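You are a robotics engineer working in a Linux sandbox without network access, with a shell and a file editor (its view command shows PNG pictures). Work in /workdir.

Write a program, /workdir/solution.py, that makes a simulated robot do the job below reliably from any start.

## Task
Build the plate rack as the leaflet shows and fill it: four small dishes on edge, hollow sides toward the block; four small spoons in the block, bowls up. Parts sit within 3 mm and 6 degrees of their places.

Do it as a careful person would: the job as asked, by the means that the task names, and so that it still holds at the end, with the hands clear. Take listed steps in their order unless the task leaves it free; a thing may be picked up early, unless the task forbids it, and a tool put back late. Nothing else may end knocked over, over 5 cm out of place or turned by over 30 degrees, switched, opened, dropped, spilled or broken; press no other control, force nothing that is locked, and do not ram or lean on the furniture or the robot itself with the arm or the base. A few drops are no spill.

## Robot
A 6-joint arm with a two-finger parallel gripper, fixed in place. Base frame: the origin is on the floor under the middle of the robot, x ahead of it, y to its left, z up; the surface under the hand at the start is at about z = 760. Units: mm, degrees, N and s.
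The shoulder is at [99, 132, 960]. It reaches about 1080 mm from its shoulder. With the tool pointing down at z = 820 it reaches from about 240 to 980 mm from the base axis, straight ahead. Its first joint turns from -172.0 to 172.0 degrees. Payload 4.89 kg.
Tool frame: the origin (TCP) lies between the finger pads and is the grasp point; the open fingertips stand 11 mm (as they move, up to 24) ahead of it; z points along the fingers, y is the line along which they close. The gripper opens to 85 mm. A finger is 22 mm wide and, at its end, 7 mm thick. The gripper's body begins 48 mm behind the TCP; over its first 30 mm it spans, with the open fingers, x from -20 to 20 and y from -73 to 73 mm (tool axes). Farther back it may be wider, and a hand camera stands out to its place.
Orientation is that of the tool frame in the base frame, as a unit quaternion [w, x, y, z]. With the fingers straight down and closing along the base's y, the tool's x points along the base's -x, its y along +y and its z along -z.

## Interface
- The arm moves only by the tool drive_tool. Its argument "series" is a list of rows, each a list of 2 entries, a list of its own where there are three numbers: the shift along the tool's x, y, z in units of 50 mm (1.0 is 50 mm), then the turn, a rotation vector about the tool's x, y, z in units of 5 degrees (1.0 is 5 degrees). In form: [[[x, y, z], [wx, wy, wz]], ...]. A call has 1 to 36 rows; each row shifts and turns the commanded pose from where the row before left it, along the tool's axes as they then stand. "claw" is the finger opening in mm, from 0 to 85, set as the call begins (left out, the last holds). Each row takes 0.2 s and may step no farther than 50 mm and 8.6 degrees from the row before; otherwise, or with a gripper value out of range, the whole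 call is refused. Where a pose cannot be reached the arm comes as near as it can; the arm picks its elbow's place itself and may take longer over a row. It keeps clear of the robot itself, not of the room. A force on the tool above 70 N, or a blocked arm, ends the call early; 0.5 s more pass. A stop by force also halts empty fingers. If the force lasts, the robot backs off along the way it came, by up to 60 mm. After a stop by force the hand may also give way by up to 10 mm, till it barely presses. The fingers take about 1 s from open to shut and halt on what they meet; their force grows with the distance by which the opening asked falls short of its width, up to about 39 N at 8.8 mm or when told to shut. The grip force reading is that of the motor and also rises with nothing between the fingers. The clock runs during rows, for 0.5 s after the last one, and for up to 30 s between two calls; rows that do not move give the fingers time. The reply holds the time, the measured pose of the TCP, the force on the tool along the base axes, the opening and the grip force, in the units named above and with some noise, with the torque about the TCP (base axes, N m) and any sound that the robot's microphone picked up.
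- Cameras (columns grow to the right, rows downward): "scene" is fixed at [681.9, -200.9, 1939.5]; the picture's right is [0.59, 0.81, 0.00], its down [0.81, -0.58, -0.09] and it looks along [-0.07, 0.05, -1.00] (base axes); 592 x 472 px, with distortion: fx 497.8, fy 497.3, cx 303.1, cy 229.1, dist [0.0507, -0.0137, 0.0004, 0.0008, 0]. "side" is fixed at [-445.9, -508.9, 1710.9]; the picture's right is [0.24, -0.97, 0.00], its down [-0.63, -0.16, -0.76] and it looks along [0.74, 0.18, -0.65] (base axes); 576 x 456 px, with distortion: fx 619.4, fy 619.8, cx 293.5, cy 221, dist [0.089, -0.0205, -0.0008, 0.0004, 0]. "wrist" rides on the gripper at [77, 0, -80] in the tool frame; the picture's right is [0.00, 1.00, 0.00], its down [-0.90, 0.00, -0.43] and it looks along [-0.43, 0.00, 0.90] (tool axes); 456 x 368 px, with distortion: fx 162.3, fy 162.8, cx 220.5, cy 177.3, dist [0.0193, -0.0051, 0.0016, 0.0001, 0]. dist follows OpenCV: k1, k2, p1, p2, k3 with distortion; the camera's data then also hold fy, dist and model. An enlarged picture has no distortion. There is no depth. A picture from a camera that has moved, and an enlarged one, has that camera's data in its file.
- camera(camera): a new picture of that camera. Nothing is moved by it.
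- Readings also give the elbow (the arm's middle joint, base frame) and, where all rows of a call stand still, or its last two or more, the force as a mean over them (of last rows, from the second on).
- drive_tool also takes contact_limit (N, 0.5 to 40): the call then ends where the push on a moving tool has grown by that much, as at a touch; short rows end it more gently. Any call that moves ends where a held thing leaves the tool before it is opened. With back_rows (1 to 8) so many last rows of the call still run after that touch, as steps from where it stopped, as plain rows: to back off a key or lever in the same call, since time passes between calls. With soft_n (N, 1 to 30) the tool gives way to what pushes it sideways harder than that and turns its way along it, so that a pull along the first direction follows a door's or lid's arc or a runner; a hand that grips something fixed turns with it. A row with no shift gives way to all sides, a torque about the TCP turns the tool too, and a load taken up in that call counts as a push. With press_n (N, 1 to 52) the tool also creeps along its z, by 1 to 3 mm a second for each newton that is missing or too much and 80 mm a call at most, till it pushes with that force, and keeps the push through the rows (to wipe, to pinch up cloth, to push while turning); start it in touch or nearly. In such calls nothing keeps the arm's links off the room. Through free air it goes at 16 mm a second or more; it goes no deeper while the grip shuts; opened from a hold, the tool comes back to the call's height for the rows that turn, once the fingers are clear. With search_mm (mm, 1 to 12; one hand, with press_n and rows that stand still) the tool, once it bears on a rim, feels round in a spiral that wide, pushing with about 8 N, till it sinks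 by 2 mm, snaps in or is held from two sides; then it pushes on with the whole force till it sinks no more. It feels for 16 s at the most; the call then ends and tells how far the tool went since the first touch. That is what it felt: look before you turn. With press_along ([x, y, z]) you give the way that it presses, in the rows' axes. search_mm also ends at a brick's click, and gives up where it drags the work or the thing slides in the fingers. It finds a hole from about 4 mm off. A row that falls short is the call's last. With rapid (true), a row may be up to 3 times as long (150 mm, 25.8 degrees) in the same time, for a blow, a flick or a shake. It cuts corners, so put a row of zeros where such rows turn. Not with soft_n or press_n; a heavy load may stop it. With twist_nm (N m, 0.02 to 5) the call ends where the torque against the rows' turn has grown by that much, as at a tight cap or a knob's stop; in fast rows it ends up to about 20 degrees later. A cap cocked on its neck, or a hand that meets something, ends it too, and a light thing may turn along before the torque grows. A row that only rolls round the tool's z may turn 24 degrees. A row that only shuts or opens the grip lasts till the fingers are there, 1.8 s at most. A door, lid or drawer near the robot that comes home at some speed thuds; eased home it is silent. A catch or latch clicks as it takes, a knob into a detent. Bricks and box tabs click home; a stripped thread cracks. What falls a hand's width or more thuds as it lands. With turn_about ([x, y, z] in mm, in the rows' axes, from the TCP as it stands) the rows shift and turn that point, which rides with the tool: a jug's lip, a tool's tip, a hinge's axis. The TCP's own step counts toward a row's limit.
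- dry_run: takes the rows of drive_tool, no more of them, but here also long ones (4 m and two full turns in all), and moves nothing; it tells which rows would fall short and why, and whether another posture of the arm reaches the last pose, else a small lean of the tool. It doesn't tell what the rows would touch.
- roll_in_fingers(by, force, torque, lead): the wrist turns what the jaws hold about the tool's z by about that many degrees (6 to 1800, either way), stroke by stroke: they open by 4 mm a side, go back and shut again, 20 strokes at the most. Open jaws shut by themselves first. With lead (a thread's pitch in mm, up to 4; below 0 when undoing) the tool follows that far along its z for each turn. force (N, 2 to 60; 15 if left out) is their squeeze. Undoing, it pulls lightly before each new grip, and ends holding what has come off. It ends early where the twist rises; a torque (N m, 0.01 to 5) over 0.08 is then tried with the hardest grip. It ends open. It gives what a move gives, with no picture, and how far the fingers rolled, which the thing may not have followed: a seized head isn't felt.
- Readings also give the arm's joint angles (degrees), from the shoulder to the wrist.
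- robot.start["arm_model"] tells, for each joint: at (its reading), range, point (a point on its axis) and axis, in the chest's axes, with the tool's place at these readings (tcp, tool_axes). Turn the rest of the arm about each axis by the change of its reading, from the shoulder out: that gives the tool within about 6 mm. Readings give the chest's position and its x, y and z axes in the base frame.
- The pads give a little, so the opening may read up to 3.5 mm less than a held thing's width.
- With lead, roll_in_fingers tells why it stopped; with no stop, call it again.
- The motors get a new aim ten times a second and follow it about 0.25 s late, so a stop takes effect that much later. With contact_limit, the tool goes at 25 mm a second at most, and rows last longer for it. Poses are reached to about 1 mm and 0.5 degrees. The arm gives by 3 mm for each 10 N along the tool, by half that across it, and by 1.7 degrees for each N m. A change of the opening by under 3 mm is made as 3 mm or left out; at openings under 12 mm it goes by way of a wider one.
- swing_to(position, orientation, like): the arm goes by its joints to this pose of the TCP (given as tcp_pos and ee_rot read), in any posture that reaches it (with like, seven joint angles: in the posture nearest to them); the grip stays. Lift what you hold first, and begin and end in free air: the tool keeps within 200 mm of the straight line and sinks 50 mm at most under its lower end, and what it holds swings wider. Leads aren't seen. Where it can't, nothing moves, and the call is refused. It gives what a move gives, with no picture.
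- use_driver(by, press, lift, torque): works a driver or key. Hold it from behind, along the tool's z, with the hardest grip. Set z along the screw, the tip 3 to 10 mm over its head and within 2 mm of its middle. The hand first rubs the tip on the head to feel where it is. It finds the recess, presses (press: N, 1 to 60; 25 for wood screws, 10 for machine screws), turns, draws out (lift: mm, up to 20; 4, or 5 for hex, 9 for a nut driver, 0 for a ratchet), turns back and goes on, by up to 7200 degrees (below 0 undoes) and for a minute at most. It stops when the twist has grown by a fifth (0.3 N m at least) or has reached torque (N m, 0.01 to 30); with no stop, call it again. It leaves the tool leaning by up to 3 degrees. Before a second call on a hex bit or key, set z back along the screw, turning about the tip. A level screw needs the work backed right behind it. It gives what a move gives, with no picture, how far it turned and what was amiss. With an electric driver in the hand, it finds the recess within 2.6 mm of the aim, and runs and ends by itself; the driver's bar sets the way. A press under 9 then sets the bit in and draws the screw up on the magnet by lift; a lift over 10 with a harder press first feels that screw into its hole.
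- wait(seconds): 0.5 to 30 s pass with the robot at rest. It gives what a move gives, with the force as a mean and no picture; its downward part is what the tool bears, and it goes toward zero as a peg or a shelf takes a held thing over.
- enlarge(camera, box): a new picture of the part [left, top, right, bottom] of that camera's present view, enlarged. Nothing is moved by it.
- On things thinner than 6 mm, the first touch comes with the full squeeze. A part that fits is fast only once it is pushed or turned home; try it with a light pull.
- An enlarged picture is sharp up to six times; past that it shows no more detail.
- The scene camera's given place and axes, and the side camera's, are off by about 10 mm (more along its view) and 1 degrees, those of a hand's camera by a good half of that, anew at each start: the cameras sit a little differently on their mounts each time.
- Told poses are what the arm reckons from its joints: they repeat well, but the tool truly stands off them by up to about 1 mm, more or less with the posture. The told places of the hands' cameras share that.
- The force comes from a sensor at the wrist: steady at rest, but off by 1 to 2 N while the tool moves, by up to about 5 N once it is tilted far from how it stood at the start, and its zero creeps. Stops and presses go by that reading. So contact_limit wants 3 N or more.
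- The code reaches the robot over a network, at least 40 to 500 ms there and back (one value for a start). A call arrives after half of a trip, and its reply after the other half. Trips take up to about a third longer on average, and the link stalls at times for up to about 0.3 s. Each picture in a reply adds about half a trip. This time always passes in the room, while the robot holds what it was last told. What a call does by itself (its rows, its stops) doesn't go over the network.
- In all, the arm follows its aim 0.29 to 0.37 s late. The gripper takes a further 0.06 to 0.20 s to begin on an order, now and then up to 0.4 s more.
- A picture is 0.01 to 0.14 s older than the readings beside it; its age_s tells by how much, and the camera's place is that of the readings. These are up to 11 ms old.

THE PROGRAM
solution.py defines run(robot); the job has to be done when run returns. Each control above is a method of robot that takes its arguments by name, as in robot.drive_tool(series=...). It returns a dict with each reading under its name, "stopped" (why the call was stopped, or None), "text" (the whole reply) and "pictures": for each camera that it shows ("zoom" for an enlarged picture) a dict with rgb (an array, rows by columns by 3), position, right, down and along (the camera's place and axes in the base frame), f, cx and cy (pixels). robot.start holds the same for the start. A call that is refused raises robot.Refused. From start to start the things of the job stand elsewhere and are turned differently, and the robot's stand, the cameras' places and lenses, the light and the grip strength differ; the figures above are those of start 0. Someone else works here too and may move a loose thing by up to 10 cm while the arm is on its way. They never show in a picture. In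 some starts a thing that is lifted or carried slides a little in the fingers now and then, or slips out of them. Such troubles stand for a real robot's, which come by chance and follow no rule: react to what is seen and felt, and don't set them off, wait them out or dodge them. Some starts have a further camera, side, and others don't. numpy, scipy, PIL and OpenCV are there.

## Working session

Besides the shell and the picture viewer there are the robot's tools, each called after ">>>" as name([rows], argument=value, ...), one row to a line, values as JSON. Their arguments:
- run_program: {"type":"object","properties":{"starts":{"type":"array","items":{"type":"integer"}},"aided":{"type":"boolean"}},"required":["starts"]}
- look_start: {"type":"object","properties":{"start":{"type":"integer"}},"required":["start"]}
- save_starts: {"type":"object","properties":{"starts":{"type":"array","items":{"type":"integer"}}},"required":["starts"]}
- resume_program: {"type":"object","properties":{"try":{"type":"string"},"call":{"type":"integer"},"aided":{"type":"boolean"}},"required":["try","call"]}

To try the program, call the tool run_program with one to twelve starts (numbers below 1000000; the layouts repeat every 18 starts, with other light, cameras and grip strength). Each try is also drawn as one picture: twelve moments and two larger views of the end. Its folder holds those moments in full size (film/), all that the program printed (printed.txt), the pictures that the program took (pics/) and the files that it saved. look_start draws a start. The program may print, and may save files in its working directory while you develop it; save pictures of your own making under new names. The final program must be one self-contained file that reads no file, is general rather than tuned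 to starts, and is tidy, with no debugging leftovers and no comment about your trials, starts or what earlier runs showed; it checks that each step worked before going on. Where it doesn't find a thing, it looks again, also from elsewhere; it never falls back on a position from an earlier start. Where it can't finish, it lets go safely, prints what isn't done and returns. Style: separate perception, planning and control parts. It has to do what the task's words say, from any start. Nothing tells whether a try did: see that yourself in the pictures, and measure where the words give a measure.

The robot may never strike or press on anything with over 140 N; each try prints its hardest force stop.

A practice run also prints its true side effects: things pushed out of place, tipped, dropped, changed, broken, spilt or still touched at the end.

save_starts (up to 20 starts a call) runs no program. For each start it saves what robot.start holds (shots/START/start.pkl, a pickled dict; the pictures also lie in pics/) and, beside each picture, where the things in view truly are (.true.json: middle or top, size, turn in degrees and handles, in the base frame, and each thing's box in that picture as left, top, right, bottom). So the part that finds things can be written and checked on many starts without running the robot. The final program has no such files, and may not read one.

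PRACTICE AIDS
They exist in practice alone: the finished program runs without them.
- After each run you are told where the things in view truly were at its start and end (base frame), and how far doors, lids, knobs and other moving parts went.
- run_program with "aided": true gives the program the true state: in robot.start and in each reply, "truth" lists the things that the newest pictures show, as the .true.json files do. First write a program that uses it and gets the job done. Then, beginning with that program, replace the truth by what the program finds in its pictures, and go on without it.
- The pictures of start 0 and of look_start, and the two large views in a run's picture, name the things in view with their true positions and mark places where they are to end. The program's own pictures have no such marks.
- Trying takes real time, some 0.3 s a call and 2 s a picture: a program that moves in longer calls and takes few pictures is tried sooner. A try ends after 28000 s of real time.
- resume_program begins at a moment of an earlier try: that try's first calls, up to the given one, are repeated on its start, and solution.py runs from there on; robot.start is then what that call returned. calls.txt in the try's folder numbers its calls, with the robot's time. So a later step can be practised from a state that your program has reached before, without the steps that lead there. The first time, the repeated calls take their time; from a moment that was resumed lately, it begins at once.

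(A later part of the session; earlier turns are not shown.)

```bash
cd /workdir; cat src/00_geometry.py src/10_parts.py src/15_hand.py
```

```text
"""Builds the plate rack of the leaflet and fills it with four dishes and four spoons.

Lengths are in mm, angles in degrees, forces in N.  A pose is a 4 x 4 matrix; without
further words it is given in the robot's base frame.
"""
import itertools
from functools import cached_property
from typing import Callable, NamedTuple

import cv2
import numpy as np
from scipy import fft, ndimage
from scipy.optimize import least_squares
from scipy.spatial.distance import cdist
from scipy.spatial.transform import Rotation

TABLE, BOARD = 760, 8   # the height of the table, and that of the boards which may lie on it

# ----------------------------------------------------------------------------------------
# Geometry
# ----------------------------------------------------------------------------------------

EX, EY, UP = np.eye(3)


def unit(vector):
    vector = np.asarray(vector, float)
    return vector / np.linalg.norm(vector, axis=-1, keepdims=True)


def pose(rotation=np.eye(3), place=(0, 0, 0)):
    result = np.eye(4)
    result[:3, :3] = rotation
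    result[:3, 3] = place
    return result


def rotation(vector):
    """The matrix of a rotation vector in degrees."""
    return cv2.Rodrigues(np.radians(np.asarray(vector, float)))[0]


def rotation_vector(matrix):
    return Rotation.from_matrix(matrix[:3, :3]).as_rotvec(degrees=True)


def shift(*vector):
    return pose(place=np.ravel(vector))


def turn(axis, degrees):
    return pose(rotation(unit(axis) * degrees))


def nudge(six):
    """The pose of three shifts and a rotation vector."""
    return pose(rotation(six[3:]), six[:3])


def inverse(a):
    return pose(a[:3, :3].T, -a[:3, :3].T @ a[:3, 3])


def apply(a, points):
    return np.asarray(points, float) @ a[:3, :3].T + a[:3, 3]


def frame(place, z, x):
    """A pose whose z axis is z and whose x axis is as near to x as can be."""
    z = unit(z)
    x = unit(np.asarray(x, float) - z * np.dot(x, z))
    return pose(np.c_[x, np.cross(z, x), z], place)


def heading(degrees):
    return np.array([np.cos(np.radians(degrees)), np.sin(np.radians(degrees)), 0.0])


def bearing(vector):
    return np.degrees(np.arctan2(vector[1], vector[0]))


def level(vector):
    return unit([vector[0], vector[1], 0.0])


def angle_between(a, b):
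    return np.degrees(np.arccos(np.clip(np.dot(unit(a), unit(b)), -1, 1)))


def apart(a, b):
    """The distance and the angle between two poses."""
    return np.linalg.norm(a[:3, 3] - b[:3, 3]), np.linalg.norm(rotation_vector(inverse(a) @ b))


def blend(a, b, share):
    spin = rotation_vector(inverse(a) @ b)
    return pose(a[:3, :3] @ rotation(spin * share), a[:3, 3] + share * (b[:3, 3] - a[:3, 3]))


def corners(*ranges):
    return np.array(list(itertools.product(*ranges)), float)


def line(a, b, step, spin):
    """Poses from a to b that are at most this step and this turn apart."""
    distance, angle = apart(a, b)
    count = int(max(1, np.ceil(distance / step), np.ceil(angle / spin)))
    return [blend(a, b, (i + 1) / count) for i in range(count)]


def lines(poses, step, spin):
    return [between for a, b in zip(poses, poses[1:]) for between in line(a, b, step, spin)]


def turn_at(point, axis, degrees):
    return shift(point) @ turn(axis, degrees) @ shift(-np.asarray(point))


# ----------------------------------------------------------------------------------------
# The parts: their outlines, their bulk and their places on the rack
# ----------------------------------------------------------------------------------------
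# An outline has one row for each spot on an edge: place, direction, and a wire's radius.


def polyline(points, step, radius=0.0, closed=False):
    points, rows = np.asarray(points, float), []
    for a, b in zip(points, np.roll(points, -1, 0) if closed else points[1:]):
        count = max(1, round(np.linalg.norm(b - a) / step))
        rows += [np.r_[a + (b - a) * (i + 0.5) / count, unit(b - a), radius] for i in range(count)]
    return np.array(rows)


def arc(centre, first, second, count, begin=0, end=360, radius=0.0):
    """Part of the ellipse with the half axes first and second."""
    angles = np.radians(begin + (np.arange(count) + 0.5) / count * (end - begin))[:, None]
    cos, sin = np.cos(angles), np.sin(angles)
    return np.c_[centre + cos * first + sin * second, unit(cos * second - sin * first), np.full(count, radius)]


def rectangle(centre, half_x, half_y, step):
    signs = np.array([[-1, -1, 0], [1, -1, 0], [1, 1, 0], [-1, 1, 0]])
    return polyline(centre + signs * [half_x, half_y, 0], step, closed=True)


def moved_outline(a, rows):
    return np.c_[apply(a, rows[:, :3]), rows[:, 3:6] @ a[:3, :3].T, rows[:, 6]]


def balls(points, radius):
    return np.c_[points, np.full(len(points), float(radius))]


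def beads(a, b, count, radius):
    return balls(np.linspace(a, b, count), radius)


def moved_balls(a, spheres):
    return np.c_[apply(a, spheres[:, :3]), spheres[:, 3]]


class Solid(NamedTuple):
    """A box, or a cylinder about z if it is a disc."""
    pose: np.ndarray
    half: tuple
    disc: bool = False


def distances(spheres, solids):
    """How far each ball is from the nearest solid."""
    if not solids:
        return np.full(len(spheres), np.inf)
    poses = np.array([solid.pose for solid in solids])
    half = np.array([solid.half for solid in solids], float)
    discs = np.array([solid.disc for solid in solids])
    local = np.abs((spheres[:, :3] - poses[:, None, :3, 3]) @ poses[:, :3, :3])
    local[discs, :, 0] = np.hypot(local[discs, :, 0], local[discs, :, 1])
    local[discs, :, 1] = 0
    beyond = local - half[:, None]
    gaps = np.linalg.norm(np.maximum(beyond, 0), axis=2) + np.minimum(beyond.max(2), 0)
    return gaps.min(0) - spheres[:, 3]


class Kind:
    """A kind of thing: its outline, solids for when it stands, and balls for when it is carried."""

    def __init__(self, name, outline, solids, spheres=np.zeros((0, 4)), twin=None):
        self.name, self.outline, self.solids, self.balls = name, outline, solids, spheres
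        self.twins = [np.eye(4)] if twin is None else [np.eye(4), turn(twin, 180)]
        self.middle = (outline[:, :3].min(0) + outline[:, :3].max(0)) / 2
        self.normal = np.linalg.svd(outline[:, :3] - outline[:, :3].mean(0), full_matrices=False)[2][2]

    def hull(self, where, margin=0.0):
        """The corners of a box round a thing of this kind."""
        points = self.outline[:, :3]
        return apply(where, corners(*zip(points.min(0) - margin, points.max(0) + margin)))

    def bulk(self, where):
        return [solid._replace(pose=where @ solid.pose) for solid in self.solids]

    def lowest(self, where):
        return min(solid.pose[2, 3] - np.abs(solid.pose[2, :3]) @ solid.half for solid in self.bulk(where))


# The base: origin in the middle of its top, x toward the dowels.
BASE_HEIGHT, HOLE_Y, HOLE_RADIUS, HOLE_DEPTH = 20, 58, 3.2, 14
DOWEL_X, DOWEL_Y, DOWEL_HEIGHT, RIB_Y = 90, 35, 12, 36
DIVIDER_ROW = (-125, -95, -65, -35, -5)
HOLES = corners(DIVIDER_ROW, [-HOLE_Y, HOLE_Y], [0])
BASE = Kind('base', rectangle((0, 0, 0), 150, 75, 7), [Solid(shift(0, 0, -10), (150, 75, 10))]
            + [Solid(shift(DOWEL_X, y, 6), (4, 4, 6), True) for y in (-DOWEL_Y, DOWEL_Y)]
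            + [Solid(shift(-65, y, 3.5), (74, 4, 3.5)) for y in (-RIB_Y, RIB_Y)], twin=UP)


def base_silhouette(eye):
    """The base's outline from an eye given in its axes: where a side shows, its lower edge."""
    rows = BASE.outline.copy()
    rows[((eye - rows[:, :3]) * np.cross(rows[:, 3:6], UP)).sum(1) > 0, 2] -= BASE_HEIGHT
    return rows


# A divider: origin in the middle of its top bar, x along the bar, legs down.
WIRE, LEG, CROSSBAR = 2.8, 127, 80.2
WIRES = np.r_[
    polyline([[-48, 0, 0], [48, 0, 0]], 5, WIRE),
    polyline([[-54, 0, -CROSSBAR], [54, 0, -CROSSBAR]], 6, WIRE),
    polyline([[-58, 0, -11], [-58, 0, 5 - LEG]], 6, WIRE),
    polyline([[58, 0, -11], [58, 0, 5 - LEG]], 6, WIRE),
    arc([48, 0, -10], 10 * EX, 10 * UP, 3, 0, 90, WIRE),
    arc([-48, 0, -10], 10 * EX, 10 * UP, 3, 90, 180, WIRE)]
DIVIDER = Kind('divider', WIRES, [Solid(shift(0, 0, -62), (61, 3, 65))],
               balls(np.r_[WIRES[::2, :3], corners([-58, 58], [0], [4 - LEG])], 4), UP)
SOCKETS = Solid(shift(0, 0, -118), (70, 18, 10))

# The block: origin in the middle of its top, x along its row of slots.
BLOCK_HEIGHT, SLOT_DEPTH = 60, 44
SLOT_ROW = (-45, -15, 15, 45)
BLOCK = Kind('block', np.concatenate(
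    [rectangle((0, 0, 0), 60, 20, 4)] + [rectangle((x, 0, 0), 2.5, 6.3, 3) for x in SLOT_ROW]),
    [Solid(shift(0, 0, -30), (60, 20, 30))],
    balls(corners([-52, -26, 0, 26, 52], [-12, 12], [-8, -30, -52]), 12), UP)

# A dish: origin in the middle of its rim, z out of the hollow.
RIM, BRIM, FLOOR, DISH_HEIGHT = 70.5, 58.5, 51, 18
DISH = Kind('dish', arc([0, 0, -0.7], 69.8 * EX, 69.8 * EY, 90),
            [Solid(shift(0, 0, -9), (RIM, RIM, 9), True)],
            np.r_[balls(arc([0, 0, -2], 66 * EX, 66 * EY, 20)[:, :3], 6),
                  balls(arc([0, 0, -10], 44 * EX, 44 * EY, 12)[:, :3], 10)])


def dish_profile(eye):
    """What shows of a dish from an eye in its rim's plane, given in its axes: its wall's sides and its floor."""
    facing, half = bearing(eye), np.degrees(np.arccos(BRIM / np.hypot(*eye[:2])))
    walls = [polyline([BRIM * heading(degrees) - 1.5 * UP, FLOOR * heading(degrees) - DISH_HEIGHT * UP], 1.5)[1:-1]
             for degrees in (facing - half, facing + half)]
    return np.concatenate(walls + [arc(-DISH_HEIGHT * UP, FLOOR * EX, FLOOR * EY, 24, facing - half + 12, facing + half - 12)])


# A spoon: origin in its middle, x toward the bowl, z across its flat.
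SPOON_END, BOWL = 68, ([47.7, 0, 1.1], 20.4 * EX, 13.1 * EY)
SPOON = Kind('spoon', np.concatenate(
    [polyline([[30, 3.5 * s, 1], [-12, 5.5 * s, 1], [-65.5, 5.5 * s, 1], [-68, 3.5 * s, 1], [-68, 0, 1]], 3)
     for s in (1, -1)] + [arc(*BOWL, 28, -155, 155)]),
    [Solid(shift(-19, 0, 0), (49, 5.5, 1.5)), Solid(shift(48.5, 0, 0), (19.5, 13, 3))],
    np.r_[balls(corners(range(-63, 40, 14), [0], [0]), 6), balls(corners([42, 56], [0], [0]), 13)], EX)

# What shows of a spoon between the fingers: the handle's two ends and the shoulders of the bowl.
HELD_SPOON = np.concatenate(
    [polyline(np.multiply(points, [1, side, 1]), step) for side in (1, -1) for points, step in (
        ([[-36, 5.5, 1], [-65.5, 5.5, 1]], 2), ([[-68, 3.5, 1], [-68, 0, 1]], 0.8),
        ([[10, 4.45, 1], [26, 3.7, 1]], 2), ([[30, 2.5, 1], [30, 0, 1]], 0.8))]
    + [arc(*BOWL, 4, *ends) for ends in ((143, 160), (-160, -143))])

STEEL = (DIVIDER, DISH, SPOON)

# The leaflet on its stand: origin in the middle of its foot, x to its right, y toward its back.
# Its outline is the boldest of its print: the base in the plan view and in the six pictures.
SHEET, LEAFLET_HEIGHT = turn(EX, 60), 266
PICTURED_BASES = ((-138.5, 171, 1), (-38, 150.5, 1), (63, 158, 1), (163.5, 149.5, 1), (-139, 25, 1), (-7.5, 19, 1.5))
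LEAFLET = Kind('leaflet', moved_outline(SHEET, np.concatenate(
    [rectangle((126, 70.3, 0), 25.8, 51.6, 6)]
    + [polyline([x, y, 0] + size * np.array([[-57.7, 33, 0], [0, 0, 0], [33.5, 14.2, 0]]), 6)
       for x, y, size in PICTURED_BASES])),
    [Solid(SHEET @ shift(0, 154, -3), (214, 154, 6)), Solid(shift(0, 170, 110), (210, 40, 110))])


class Place:
    """Where on the base the leaflet wants a part, and the height below which it is hidden there."""

    def __init__(self, kind, where, sunk=0):
        self.kind, self.pose, self.sunk = kind, where, sunk


# The leaflet's steps, in their order.
STEPS = [
    [Place(DIVIDER, frame([x, 0, LEG - HOLE_DEPTH], UP, EY)) for x in DIVIDER_ROW],
    [Place(BLOCK, frame([DOWEL_X, 0, BLOCK_HEIGHT], UP, EY))],
    [Place(DISH, frame([x + 22.7, 0, RIM], EX, UP)) for x in DIVIDER_ROW[-2::-1]],
    [Place(SPOON, frame([DOWEL_X, y, BLOCK_HEIGHT - SLOT_DEPTH + SPOON_END], EY, UP), BLOCK_HEIGHT) for y in SLOT_ROW]]
PLACES = [place for step in STEPS for place in step]


def above(height, where, rows):
    """The rows of an outline that lie above a height when it has that pose."""
    return rows[apply(where, rows[:, :3])[:, 2] > height]


def rack_outline(built, eye):
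    """What shows well of the rack from an eye given in the base's axes: base, free holes and block."""
    parts = [base_silhouette(eye)]
    for place in STEPS[0]:
        if place not in built:
            parts += [arc([place.pose[0, 3], y, 0], HOLE_RADIUS * EX, HOLE_RADIUS * EY, 8) for y in (-HOLE_Y, HOLE_Y)]
    return np.concatenate(parts + [moved_outline(place.pose, BLOCK.outline) for place in built if place.kind is BLOCK])


# ----------------------------------------------------------------------------------------
# The hand, in the tool's axes
# ----------------------------------------------------------------------------------------

FINGER_WIDTH, FINGER_THICKNESS = 22, 7
TOOL_DOWN = pose(np.diag([-1.0, 1.0, -1.0]))
HAND_CAMERA = frame([77, 0, -80], [-0.4305, 0, 0.9026], EY)
PALM = np.r_[beads([0, 0, -262], [0, 0, -92], 8, 43),
             beads([0, -48, -66], [0, 48, -66], 7, 23),
             beads([0, -22, -38], [0, 22, -38], 3, 17),
             beads([45, 0, -118], [80, 0, -92], 2, 32)]


def fingertip(opening):
    """How far the fingertips stand ahead of the tool's origin: they swing on links."""
    return np.sqrt(57.5 ** 2 - (opening / 2 - 5.6) ** 2) - 32.9


def fingers(opening):
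    return balls(corners([-5, 5], [-opening / 2 - 5, opening / 2 + 5], fingertip(opening) - np.arange(8, 50, 12)), 8.5)


def downhill(tool):
    """The way in which a held thing slides between the pads."""
    return unit(tool[2, 1] * tool[:3, 1] - UP + 1e-6 * tool[:3, 2])


def finger_corners(opening):
    outside = opening / 2 + FINGER_THICKNESS
    return corners([-FINGER_WIDTH / 2, FINGER_WIDTH / 2], [-outside, outside], [fingertip(opening)])
```

```bash
cd /workdir; cat src/20_perception.py src/40_control.py
```

```text
# ----------------------------------------------------------------------------------------
# Perception: cameras, and outlines fitted to the edges in their pictures
# ----------------------------------------------------------------------------------------


def sample(image, pixels):
    pixels = pixels.astype(np.float32)
    return cv2.remap(image, pixels[..., 0], pixels[..., 1], cv2.INTER_LINEAR, borderMode=cv2.BORDER_CONSTANT)


def gradients(rgb):
    """The slopes of brightness and colour along a picture's columns and rows."""
    light = np.sqrt(cv2.GaussianBlur(rgb.astype(np.float32), (0, 0), 0.8) + 4)
    mix = (2 * light - light.mean(2, keepdims=True)) / np.float32(np.sqrt(3))
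    return [cv2.Sobel(mix, cv2.CV_32F, dx, 1 - dx, ksize=3) / 8 for dx in (1, 0)]


class View:
    """A picture with its camera's pose; one from the hand also knows the tool's pose and opening."""

    def __init__(self, picture, eye, tool=None, opening=None):
        self.rgb = np.ascontiguousarray(np.asarray(picture['rgb'])[..., :3])
        self.eye, self.tool, self.opening = eye, tool, opening
        self.size = np.array(self.rgb.shape[1::-1])
        self.focal = np.array([picture['f'], picture.get('fy', picture['f'])])
        self.centre = np.array([picture['cx'], picture['cy']])
        self.lens = np.asarray(picture.get('dist', np.zeros(5)), float)

    @cached_property
    def slopes(self):
        return gradients(self.rgb)

    def project(self, points):
        local = apply(inverse(self.eye), points)
        flat = local[..., :2] / np.maximum(local[..., 2:], 1.0)
        if self.lens.any():
            k1, k2, p1, p2, k3 = self.lens
            x, y = flat[..., 0], flat[..., 1]
            square = np.minimum(x * x + y * y, 4.0)
            gain = 1 + square * (k1 + square * (k2 + square * k3))
            flat = np.stack([x * gain + 2 * p1 * x * y + p2 * (square + 2 * x * x),
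                             y * gain + 2 * p2 * x * y + p1 * (square + 2 * y * y)], -1)
        return self.centre + self.focal * flat

    def on_plane(self, pixels, plane):
        """Where the pixels' rays meet the x-y plane of a pose."""
        flat = (np.atleast_2d(pixels) - self.centre) / self.focal
        if self.lens.any():
            flat = cv2.undistortPoints(flat[:, None], np.eye(3), self.lens)[:, 0]
        rays = np.c_[flat, np.ones(len(flat))] @ self.eye[:3, :3].T
        lengths = (plane[:3, 3] - self.eye[:3, 3]) @ plane[:3, 2] / (rays @ plane[:3, 2])
        return self.eye[:3, 3] + rays * lengths[:, None]

    def shows(self, points):
        """Which points are in the picture and not behind the fingers."""
        pixels = self.project(points)
        shown = (pixels > 2).all(-1) & (pixels < self.size - 3).all(-1)
        shown &= unit(points - self.eye[:3, 3]) @ self.eye[:3, 2] > 0.3
        if self.opening is None:
            return shown
        local, eye = (apply(inverse(self.tool), p) for p in (points, self.eye[:3, 3]))
        for x in (13, 6, 0, -6, -12):
            share = (x - eye[0]) / np.minimum(local[..., 0] - eye[0], -1e-6)
            crossing = eye + share[..., None] * (local - eye)
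            back = fingertip(self.opening) - crossing[..., 2]
            aside = np.abs(crossing[..., 1]) - self.opening / 2
            thickness = np.interp(back, [6, 8, 36, 42, 50], [9.5, 16, 18, 40, 70])
            shown &= ~((share < 1) & (back > -2) & (aside < thickness) & ((aside > -1.5) | (back > 36)))
        return shown


def edge_strength(slopes, normals, floor=0.15):
    """From 0 to 1, how clearly the slopes run across an edge and not along it."""
    slope_x, slope_y = slopes
    x, y = normals[..., :1], normals[..., 1:]
    across = np.linalg.norm(slope_x * x + slope_y * y, axis=-1)
    along = np.linalg.norm(slope_y * x - slope_x * y, axis=-1)
    excess = np.maximum(across - along, 0)
    return 0.9 * excess ** 2 / (excess ** 2 + floor ** 2) + 0.1 * np.minimum(excess, 1)


def nearby_edges(view, rows, reach, keep=5):
    """For the shown rows of a placed outline: which they are, the way across them, and the
    offsets and strengths of the best edges along that way."""
    points, tangents, radii = rows[:, :3], rows[:, 3:6], rows[:, 6:]
    across = np.cross(tangents, unit(points - view.eye[:3, 3]))
    sines = np.linalg.norm(across, axis=1)
    across /= sines[:, None] + 1e-9
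    shown = (sines > 0.12) & view.shows(points + across * radii) & view.shows(points - across * radii)
    points, tangents, radii, across = points[shown], tangents[shown], radii[shown], across[shown]
    if not shown.any():
        return shown, across, np.zeros((0, keep)), np.zeros((0, keep))
    pixels = view.project(points)
    along = unit(view.project(points + 0.1 * tangents) - pixels)[:, None]
    normals = along[..., ::-1] * [1, -1]
    scales = ((view.project(points + 0.1 * across) - pixels) * normals[:, 0]).sum(1, keepdims=True) / 0.1
    step = min(0.7 / np.median(np.abs(scales)), reach / 3)
    offsets = np.arange(-np.ceil(reach / step) - 1, np.ceil(reach / step) + 2) * step

    def slopes(aside):
        spots = pixels[:, None] + (scales * (offsets + aside))[..., None] * normals
        return np.array([sum(sample(slope, spots + k * along) for k in (-2, 0, 2)) / 3 for slope in view.slopes])

    if radii.any():
        left, right = slopes(radii), slopes(-radii)
        profile = np.sqrt(edge_strength(left, normals) * edge_strength(right, normals))
        profile = np.minimum(profile, edge_strength((left - right) / 2, normals))
    else:
        profile = edge_strength(slopes(0), normals)
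    before, here, after = profile[:, :-2], profile[:, 1:-1], profile[:, 2:]
    peaks = np.where((here > before) & (here >= after), here, 0)
    best = np.argsort(-peaks * (1 - 0.2 * np.abs(offsets[1:-1]) / reach), axis=1)[:, :keep]
    before, here, after, peaks = (np.take_along_axis(a, best, 1) for a in (before, here, after, peaks))
    between = np.clip(0.5 * (before - after) / np.minimum(before - 2 * here + after, -1e-9), -0.5, 0.5)
    return shown, across, offsets[1:-1][best] + step * between, peaks


class Fit(NamedTuple):
    """A pose, how well the shown outline lies on edges there (0 to 1), and how much of it was shown."""
    pose: np.ndarray
    quality: float
    shown: int


def fit(views, outline, guess, spread, reaches=(8, 3, 1.5), tolerance=0.5, about=None):
    """Moves an outline onto the pictures' edges.

    The spread tells how far the guess may be off, as three shifts and three turns in the axes
    of the pose 'about' (the guess itself if there is none).
    """
    about = guess if about is None else about
    own, lengthwise = inverse(about) @ guess, np.abs(outline[:, 3]) > 0.7
    outline = moved_outline(own, outline)
    basis = np.diag(np.asarray(spread, float))[np.asarray(spread) > 0]
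    state, identity, chance = np.zeros(len(basis)), np.eye(len(basis)), np.random.default_rng(0)
    for reach in reaches:
        rows = moved_outline(about @ nudge(state @ basis), outline)
        motions = np.stack([apply(about @ nudge((state + 1e-3 * e) @ basis), outline[:, :3]) - rows[:, :3]
                            for e in identity], -1) / 1e-3
        found = [nearby_edges(view, rows, reach) for view in views]
        slopes = np.concatenate([np.einsum('ni,nik->nk', across, motions[shown]) for shown, across, _, _ in found])
        offsets = np.concatenate([edges[2] for edges in found]) + (slopes @ state)[:, None]
        weights = np.concatenate([edges[3] for edges in found])
        if len(slopes) < 8 or weights.sum() < 1:
            return Fit(guess, 0.0, len(slopes))

        def support(states, width):
            return weights * np.exp(-0.5 * (((states @ slopes.T)[:, :, None] - offsets) / width) ** 2)

        def merit(states, width):
            return support(states, width).max(2).sum(1) - (states ** 2).sum(1)

        width, states = max(tolerance, reach / 10), state[None]
        if reach != reaches[-1]:
            picks = chance.choice(offsets.size, (500, len(basis)), p=(weights / weights.sum()).ravel())
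            a, b = slopes[picks // offsets.shape[1]], offsets.ravel()[picks][..., None]
            drawn = np.linalg.solve(a.transpose(0, 2, 1) @ a + identity * width ** 2, a.transpose(0, 2, 1) @ b)
            states = np.r_[states, drawn[..., 0]]
            states = states[np.argsort(-merit(states, 2 * width))[:24]]
        for soft in width * np.array([2, 1.5, 1, 1, 1, 1]):
            backing = support(states, soft)
            weight, offset = backing.max(2), offsets[np.arange(len(offsets)), backing.argmax(2)]
            normal = (slopes.T * weight[:, None]) @ slopes + 2 * soft ** 2 * identity
            states = np.linalg.solve(normal, ((weight * offset) @ slopes)[..., None])[..., 0]
        state = states[np.argmax(merit(states, width))]
    backing = support(state[None], width).max(2)[0]
    lengthwise = np.concatenate([lengthwise[edges[0]] for edges in found])
    shares = [backing[group].mean() for group in (lengthwise, ~lengthwise) if group.sum() >= 4]
    return Fit(about @ nudge(state @ basis) @ own, len(shares) / np.sum(1 / np.maximum(shares, 1e-6)), len(slopes))


# ----------------------------------------------------------------------------------------
# Control: the arm and its camera
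# ----------------------------------------------------------------------------------------


class Mishap(Exception):
    """A step did not go as it should."""


class Arm:
    """Moves the tool and keeps track of the pose that it was last told to take."""

    def __init__(self, robot):
        self.robot, self.reading = robot, robot.start
        self.aim = self.tool

    @property
    def tool(self):
        w, x, y, z = self.reading['ee_rot']
        return pose(Rotation.from_quat([x, y, z, w]).as_matrix(), self.reading['tcp_pos'])

    @property
    def opening(self):
        return self.reading['width']

    def rows(self, poses):
        steps = [inverse(a) @ b for a, b in zip([self.aim] + poses, poses)]
        return [[(step[:3, 3] / 50).tolist(), (rotation_vector(step) / 5).tolist()] for step in steps]

    def can_follow(self, poses):
        every = len(poses) // 36 + 1
        return 'would fall short' not in self.robot.dry_run(series=self.rows(poses[::-every][::-1]))

    def follow(self, poses, **options):
        """Goes through the poses; tells whether nothing stopped the arm."""
        while poses:
            batch, poses = poses[:36], poses[36:]
            try:
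                self.reading = self.robot.drive_tool(series=self.rows(batch), **options)
            except self.robot.Refused as refusal:
                raise Mishap(f'a move was refused: {refusal}') from refusal
            if self.reading['stopped']:
                self.aim = self.tool
                return False
            self.aim = batch[-1]
        return True

    def travel(self, poses, step=48, **options):
        """A long move through free air that has to arrive."""
        for _ in range(3):
            rows = lines([self.aim] + poses, step, 8)
            if not self.follow(rows + rows[-1:], **options):
                raise Mishap(f'the arm was stopped: {self.reading["stopped"]}')
            distance, angle = apart(self.tool, poses[-1])
            if distance < 4 and angle < 2:
                self.aim = blend(self.aim, self.tool, 0.4)
                return
            self.aim, poses = self.tool, poses[-1:]
        raise Mishap('the arm fell short')

    def move(self, goal, step=20, **options):
        return self.follow(line(self.aim, goal, step, step / 4), **options)

    def creep(self, goal, near=1.5, push=8):
        """Feels its way toward the goal; tells whether it came that near to it."""
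        for force in (4, push):
            arrived = self.move(goal, 3, contact_limit=force)
            if arrived or apart(self.tool, goal)[0] < near:
                break
        self.rest()
        return apart(self.tool, goal)[0] < near + arrived

    def search(self, width, push):
        """Pushes down and feels round in a spiral until the load sinks."""
        self.follow([self.aim] * 2, press_n=push, search_mm=width, press_along=(-self.aim[2, :3]).tolist())
        self.aim = self.tool
        self.rest()

    def settle(self, goal, points, tolerance=0.5):
        """Corrects the pose until these points of the tool are where the goal has them."""
        for _ in range(5):
            if np.linalg.norm(apply(goal, points) - apply(self.tool, points), axis=1).max() < tolerance:
                break
            self.aim = blend(self.aim, self.tool, 0.5)
            self.move(goal, 8)

    def grip(self, opening):
        self.follow([self.aim], claw=opening)
        self.rest()

    def rest(self):
        self.follow([self.aim])


def told_eye(picture):
    return frame(picture['position'], picture['along'], picture['right'])


class Camera:
    """The camera on the hand, and where on the hand it is believed to sit."""

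    def __init__(self, arm):
        self.arm, self.mount, self.offsets = arm, HAND_CAMERA, []
        self.whole = arm.robot.start['pictures'].get('wrist') or arm.robot.camera(camera='wrist')['pictures']['wrist']

    def look(self, points=None):
        """A new picture with the arm at rest, enlarged to the points if some are given."""
        self.arm.rest()
        tool = self.arm.tool
        whole = View(self.whole, tool @ self.mount)
        pixels = whole.project(points) if points is not None else np.array([[0, 0], whole.size])
        low = np.clip(pixels.min(0) - 3, 0, whole.size - 40)
        high = np.clip(pixels.max(0) + 3, low + 40, whole.size)
        picture = self.arm.robot.enlarge(camera='wrist', box=[*map(float, low), *map(float, high)])['pictures']['zoom']
        exact = told_eye(picture) @ inverse(HAND_CAMERA)
        self.offsets.append(tool[:3, 3] - exact[:3, 3])
        exact = shift(np.mean(self.offsets[-12:], axis=0)) @ exact
        return View(picture, exact @ self.mount, exact, self.arm.opening)


class Pilot:
    """Takes the tool along free routes, with its load: a thing whose pose is given in the tool's axes."""

    def __init__(self, arm, bench):
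        self.arm, self.bench, self.load = arm, bench, None
        self.kinematics = Kinematics(arm.robot.start)

    @property
    def planner(self):
        return Planner(self.kinematics, self.bench.solids(), self.load)

    def extras(self, opening=None):
        """The balls that cover the fingers, as they are and at another opening."""
        return np.concatenate([fingers(width) for width in (self.arm.opening, opening) if width is not None])

    def go(self, goal, opening=None):
        """Tells whether there was a route to the goal."""
        options = {'step': 20} if self.load else {} if opening is None else {'claw': opening}
        for poses in itertools.islice(self.planner.routes(self.arm.aim, goal, self.extras(opening)), 4):
            if self.arm.can_follow(poses):
                self.arm.travel(poses, **options)
                return True
        return False

    def withdraw(self, goal):
        """Goes straight toward the goal for as long as the arm itself has room."""
        clearance = Planner(self.kinematics, self.bench.solids()).clearance
        self.arm.follow(list(itertools.takewhile(lambda tool: clearance(tool) > -25, line(self.arm.aim, goal, 9, 2))))

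    def rise(self):
        self.withdraw(self.planner.lifted(self.arm.aim, min(self.bench.table + 300, self.arm.aim[2, 3] + 130)))
```

```bash
cd /workdir; cat src/22_search.py
```

```text
class Survey:
    """Pictures laid onto level planes round a spot, where outlines are sought at any place and turn.

    A crisp survey keeps only the crests of the edges.
    """

    CELL = 2.5

    def __init__(self, views, centre, radius, crisp=False):
        self.views, self.crisp, self.spectra = views, crisp, {}
        self.count = fft.next_fast_len(int(2 * radius / self.CELL))
        self.corner = np.asarray(centre[:2], float) - self.count * self.CELL / 2

    def edges(self, rgb):
        """The edges of a picture, as complex numbers with twice their direction."""
        slope_x, slope_y = gradients(rgb)
        field = (slope_x + 1j * slope_y) ** 2 @ np.ones(3, np.float32)
        power = np.abs(field)
        if not self.crisp:
            return field / (power + 0.03)
        crest = np.maximum(np.sqrt(power) - cv2.GaussianBlur(np.sqrt(power), (0, 0), 1.5), 0)
        return field / (power + 1e-9) * crest / (crest + 0.02)

    def spectrum(self, height):
        """The transform of the edges on one plane."""
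        if height not in self.spectra:
            few = self.count // 6
            steps = ((np.arange(few) + 0.5) * self.count / few - 0.5) * self.CELL
            x, y = np.meshgrid(self.corner[0] + steps, self.corner[1] + steps)
            points = np.dstack([x, y, np.full_like(x, height)])
            total, cover = np.zeros((self.count, self.count), np.complex64), 0.15
            for view in self.views:
                weight = view.shows(points) * unit(view.eye[:3, 3] - points)[..., 2] ** 3
                if weight.any():
                    pixels, weight = (cv2.resize(a.astype(np.float32), total.shape) for a in (view.project(points), weight))
                    total += weight * self.edges(sample(view.rgb, pixels))
                    cover += weight
            self.spectra[height] = fft.fft2(total / cover)
        return self.spectra[height]

    def candidates(self, outline, rest, turns, count):
        """The likeliest poses of an outline that lies as 'rest' tells, turned about the vertical, with their scores.

        Edges that run on beyond the outline's ends count against it.
        """
        rows = moved_outline(rest, outline)
        rows = rows[np.abs(rows[:, 5]) < 0.95]
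        heights = np.round(rest[2, 3] / 4) * 4 + np.round((rows[:, 2] - rest[2, 3]) / 12) * 12
        length, best, best_turn = np.ptp(rows[:, 0]) + 8, -np.inf, 0
        for degrees in turns:
            product = 0
            for height in np.unique(heights):
                template = np.zeros((self.count, self.count), np.complex64)
                for offset, weight in ((0, 1), (length, -0.25), (-length, -0.25)):
                    layer = moved_outline(turn(UP, degrees) @ shift(offset, 0, 0), rows[heights == height])
                    cells = np.round(layer[:, :2] / self.CELL).astype(int) % self.count
                    np.add.at(template, (cells[:, 1], cells[:, 0]), weight * (layer[:, 4] - 1j * layer[:, 3]) ** 2)
                product = product + self.spectrum(height) * fft.fft2(template).conj()
            score = fft.ifft2(product).real / (rows[:, 3:5] ** 2).sum()
            best, best_turn = np.maximum(best, score), np.where(score > best, degrees, best_turn)
        peaks = np.argwhere(best == ndimage.maximum_filter(best, 9))
        peaks = peaks[np.argsort(-best[tuple(peaks.T)])[:count]]
        return [(best[row, column], shift(*self.corner + self.CELL * np.array([column, row]), 0)
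                 @ turn(UP, best_turn[row, column]) @ rest) for row, column in peaks]


class Lie(NamedTuple):
    """A way to lie on the table: the poses above it, the turns to try, how loosely such a pose holds,
    and the least quality of a true fit."""
    poses: list
    turns: range
    spread: tuple
    least: float


def toppled(bar, tips):
    """The pose of a divider whose top bar and leg tips are at these heights."""
    return shift(0, 0, bar) @ turn(EX, np.degrees(np.arccos((bar - tips) / LEG)))


def slanted(*entries):
    """Poses at these heights, with their x axes sloping by these angles."""
    return [shift(0, 0, height) @ turn(EY, degrees) for height, degrees in entries]


LAID_OUT = {
    BASE: Lie([shift(0, 0, BASE_HEIGHT)], range(0, 180, 3), (4, 4, 0, 0, 0, 2), 0.45),
    LEAFLET: Lie([np.eye(4)], range(0, 360, 3), (5, 5, 0, 0, 0, 2), 0.36),
    BLOCK: Lie([shift(0, 0, 64)], range(0, 180, 5), (4, 4, 4, 4, 4, 3), 0.52),
    DISH: Lie([shift(0, 0, 25)], range(1), (8, 8, 4, 6, 6, 0), 0.48),
    SPOON: Lie([shift(0, 0, 19)], range(0, 360, 5), (4, 3, 3, 0, 2, 3), 0.55),
    DIVIDER: Lie([shift(0, 0, 134)], range(0, 180, 5), (4, 4, 3, 3, 1, 2), 0.35)}
FALLEN = {
    DIVIDER: Lie([toppled(*heights) for heights in ((4, 4), (16, 16), (28, 28), (28, 4), (4, 28), (52, 14), (76, 14),
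                                                    (100, 14), (124, 14), (139, 18))], range(0, 360, 6), (5, 8, 5, 6, 3, 6), 0.42),
    BLOCK: Lie(slanted((62, 0), (72, 0), (82, 0), (92, 0), (74, 12), (88, 12)), range(0, 360, 6), (4, 4, 5, 8, 5, 3), 0.5),
    DISH: Lie(slanted((18, 0), (28, 0), (40, 0), (152, 0), (30, 10), (38, 20), (48, 35), (62, 55), (72, 75), (150, 20)),
              range(0, 360, 15), (8, 8, 6, 8, 8, 0), 0.48),
    SPOON: Lie(slanted((3, 0), (11, 0), (21, 0), (30, 0), (82, 0), *[(height, way * degrees) for way in (1, -1) for height, degrees in (
        (11, 8), (23, 8), (21, 16), (40, 32), (60, 55))]), range(0, 360, 5), (4, 3, 5, 10, 5, 3), 0.52)}


SURE = 1.0  # the quality of a thing that was laid down or seen on the rack


class Thing:
    """A thing of some kind in a pose; if it was found in pictures, how it lies and how good the fit was."""

    def __init__(self, kind, where, lie=None, quality=0.0):
        self.kind, self.pose, self.lie, self.quality = kind, where, lie, quality

    @property
    def points(self):
        return apply(self.pose, self.kind.outline[:, :3])

    @property
    def fallen(self):
        return self.lie is not LAID_OUT[self.kind]

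    def overlaps(self, other):
        """Tells whether another thing of its kind has most of its edges in common with it."""
        return other.kind is self.kind and np.median(cdist(self.points, other.points).min(1)) < 6

    def clashes(self, others):
        """Tells whether it shares so much of its edges or of its room with other things that it can't be real."""
        points, akin = self.points, [other.points for other in others if other.kind is self.kind]
        if akin and np.mean(cdist(points, np.concatenate(akin)).min(1) < 6) > 0.25:
            return True
        points = np.r_[points[::3], apply(self.pose, self.kind.balls[:, :3])]
        return np.mean(distances(balls(points, 0), bulk_of(others)) < -5) > 0.05


def bulk_of(things):
    return [solid for thing in things for solid in thing.kind.bulk(thing.pose)]


def edge_on(view, kind, where):
    """Tells whether a view shows a thing so nearly edge on that any long edge fits it."""
    return abs(unit(apply(inverse(where), view.eye[:3, 3]) - kind.middle) @ kind.normal) < 0.11


def examine(views, kind, lie, guess):
    """The thing that far views show near a guess."""
    points = apply(guess, kind.outline[:, :3])
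    views = [view for view in views if view.shows(points).mean() > 0.3 and not edge_on(view, kind, guess)]
    if len(views) < 2:
        return Thing(kind, guess, lie)
    result = fit(views, kind.outline, guess, lie.spread, (2 * lie.spread[0] + 2, 5, 3), 1.2)
    return Thing(kind, result.pose, lie, result.quality / (1 + 0.3 * len(points) / max(result.shown, 1)))


def greyness(views, points):
    """From 0 to 1, how free of colour the views are at the points: steel is, wood and boards are not."""
    colours = np.concatenate([sample(view.rgb, view.project(points)[None])[0, view.shows(points)] for view in views]) + 10.0
    return np.sum(colours.min(1) / colours.max(1)) / max(len(colours), 1)


def find(survey, kind, lie, table, count, others=()):
    """The things of a kind that lie in that way in a survey, beside the others that are known, the surest first."""
    guesses = [entry for rest in lie.poses
               for entry in survey.candidates(kind.outline, shift(0, 0, table) @ rest, lie.turns, 2 * count)]
    if kind in STEEL:
        guesses = [(score * greyness(survey.views, apply(guess, kind.balls[:, :3])), guess) for score, guess in guesses]
    guesses = (guess for _, guess in sorted(guesses, key=lambda entry: -entry[0]) if not Thing(kind, guess).clashes(others))
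    things = [examine(survey.views, kind, lie, guess) for guess in itertools.islice(guesses, count + 2 * len(lie.poses))]
    return sorted((thing for thing in things if thing.quality > lie.least), key=lambda thing: -thing.quality)


def measure(views, thing):
    """The best fit of a thing in near views, from its pose and from those that are easily taken for it."""
    guesses = [thing.pose]
    if thing.kind is DIVIDER and thing.pose[2, 2] < 0.5:
        guesses.append(thing.pose @ turn_at([0, 0, -CROSSBAR / 2], EX, 180))
    if thing.kind is SPOON and thing.fallen:
        guesses += [thing.pose @ turn(EX, degrees) for degrees in (-60, -30, 30, 60, 90)]
    result = max((fit(views, thing.kind.outline, guess, thing.lie.spread) for guess in guesses), key=lambda result: result.quality)
    if thing.fallen:
        result = fit(views, thing.kind.outline, result.pose, thing.lie.spread)
    return result


def fit_rack(views, base, built):
    """The base near the pose that it had."""
    outline = rack_outline(built, apply(inverse(base), np.mean([view.eye[:3, 3] for view in views], axis=0)))
    return fit(views, outline, base, (3, 3, 0, 0, 0, 1))


def held_outline(kind, eye):
    """What shows of a thing in the fingers, from an eye given in its axes."""
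    return dish_profile(eye) if kind is DISH else HELD_SPOON if kind is SPOON else kind.outline


def fit_held(view, kind, where, play):
    """The pose of a thing in the fingers: near where it sat, or slid along; if neither fits, turned."""
    pads = apply(inverse(where) @ view.tool, [[0, 0, fingertip(0) - 6]])
    about, play = where @ shift(kind.outline[cdist(pads, kind.outline[:, :3]).argmin(), :3]), np.array(play)

    def attempt(slip, spread=play, reaches=(8, 3, 1.5)):
        guess = about @ nudge(slip) @ inverse(about) @ where
        result = fit([view], held_outline(kind, apply(inverse(guess), view.eye[:3, 3])), guess, spread, reaches, about=about)
        return result._replace(quality=0.0) if kind is DIVIDER and edge_on(view, kind, result.pose) else result

    def improved(best, others, margin):
        others = [other._replace(quality=other.quality * np.sqrt(min(other.shown / max(best.shown, 1), 1))) for other in others]
        return max([best] + [other for other in others if other.quality > max(best.quality + margin, 0.4)], key=lambda result: result.quality)

    def slips(axes, amounts):
        return [np.eye(6)[axis] * amount for axis in axes if play[axis] > 1.5 for amount in amounts]

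    best = improved(attempt(np.zeros(6)), map(attempt, slips((0, 1, 2), (-12, -8, -4, 4, 8, 12))), 0.1)
    for turns, looseness, reaches in ((range(-16, 17, 4), 1, (8, 3, 1.5)), (range(-48, 49, 12), 3, (20, 8, 3, 1.5))):
        if best.quality < 0.45:
            spread = play * np.where(play > 0.6, looseness, 1)
            best = improved(best, (attempt(slip, spread, reaches) for slip in slips((3, 4, 5), turns)), 0.15)
    return best


STANDING = {DIVIDER: 0.26, BLOCK: 0.35, DISH: 0.41, SPOON: 0.33}   # the least quality of a true fit on the rack


def fit_standing(views, place, base):
    """A part in its place on the rack, where it may lean a little; a dish leans back on a divider."""
    where, kind, spread = base @ place.pose, place.kind, (1.5, 1.5, 1.5, 2.5, 2.5, 2)
    foot = pose(base[:3, :3], [*where[:2, 3], base[2, 3] + place.sunk])
    if kind is DISH:
        where, spread = where @ turn_at([-RIM, 0, 0], EY, 4), (1.5, 1.5, 1, 0, 1, 1)
    rows = above(base[2, 3] + (RIM if kind is DISH else place.sunk), where, kind.outline)
    return fit(views, rows, where, spread, (9, 4, 1.5), about=foot)


class Sighting(NamedTuple):
    """The bare base in a picture: its pose, the holes that show, and their middles in that picture."""
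    view: View
    pose: np.ndarray
    holes: np.ndarray
    pixels: np.ndarray


def sight_base(view, spot):
    """Seeks the pattern of the base's holes among the dark dots on the level plane round a spot."""
    reach = 330
    origin = spot - [reach, reach, 0]
    cells = np.dstack([*np.meshgrid(*[np.arange(2 * reach)] * 2), np.zeros((2 * reach, 2 * reach))])
    flat = sample(view.rgb, view.project(origin + cells))
    ground = cv2.medianBlur(flat, 21).astype(np.float32) + 1
    wood = (ground[..., 0] > 1.5 * ground[..., 2]).astype(np.float32)
    dark = wood * np.maximum(1 - flat[..., 0] / ground[..., 0], 0)
    dots = cv2.GaussianBlur(dark, (0, 0), 2) - cv2.GaussianBlur(dark, (0, 0), 4)
    peaks = (dots == ndimage.maximum_filter(dots, 13)) & (dots > 0.03)
    spots = cells[peaks] @ [1, 1j, 0]
    first, second = np.nonzero(np.abs(np.abs(spots - spots[:, None]) / (2 * HOLE_Y) - 1) < 0.06)
    if not 0 < len(first) < 30000:
        return None
    factors = (spots[second] - spots[first]) / (2j * HOLE_Y)
    origins = (spots[first] + spots[second]) / 2 - factors * DIVIDER_ROW[2]

    def read(image, points):
        places = origins[:, None] + factors[:, None] * (points @ [1, 1j, 0])
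        return ndimage.map_coordinates(image, [places.imag, places.real], order=1), places

    hits, places = read(np.exp(-(ndimage.distance_transform_edt(~peaks) / 5) ** 2), HOLES)
    wooden = read(wood, corners([-125, -80, -35, 40, 90, 135], [-20, 20], [0]))[0].mean(1)
    best = np.argmax(hits.mean(1) + 0.4 * wooden)
    seen = hits[best] > 0.4
    if seen.sum() < 9 or wooden[best] < 0.6:
        return None
    middles = np.array([dot_middle(dark, [place.real, place.imag]) for place in places[best, seen]])
    where = frame(origin + [origins[best].real, origins[best].imag, 0], UP, [factors[best].real, factors[best].imag, 0])
    return Sighting(view, where, HOLES[seen], view.project(origin + np.c_[middles, np.zeros(len(middles))]))


def dot_middle(dark, middle):
    offsets = np.dstack(np.meshgrid(*[np.linspace(-8, 8, 33)] * 2))
    for radius in (8, 6, 5, 5):
        patch = sample(dark, middle + offsets) * (np.linalg.norm(offsets, axis=2) < radius)
        weight = np.clip(patch / (patch.max() + 1e-9), 0.25, 0.65) - 0.25
        middle = middle + np.einsum('ij,ijk->k', weight, offsets) / (weight.sum() + 1e-9)
    return middle


def calibrate(sightings, base):
    """The camera's mount and the base's pose that explain the holes in several views, and the error left."""
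    def poses(state):
        return HAND_CAMERA @ nudge(state[:6]), base @ nudge([*state[6:9], 0, 0, state[9]])

    def errors(state):
        mount, where = poses(state)
        parts = [state[:6] / [30, 30, 30, 5, 5, 5], state[8:9] / 3]
        for view, _, holes, pixels in sightings:
            view.eye = view.tool @ mount
            distance = np.linalg.norm(view.eye[:3, 3] - apply(where, holes.mean(0)))
            parts.append(((view.project(apply(where, holes)) - pixels) * distance / view.focal).ravel())
        return np.concatenate(parts)

    state = least_squares(errors, least_squares(errors, np.zeros(10)).x, loss='soft_l1', f_scale=0.3).x
    return *poses(state), np.percentile(np.abs(errors(state)), 90)
```

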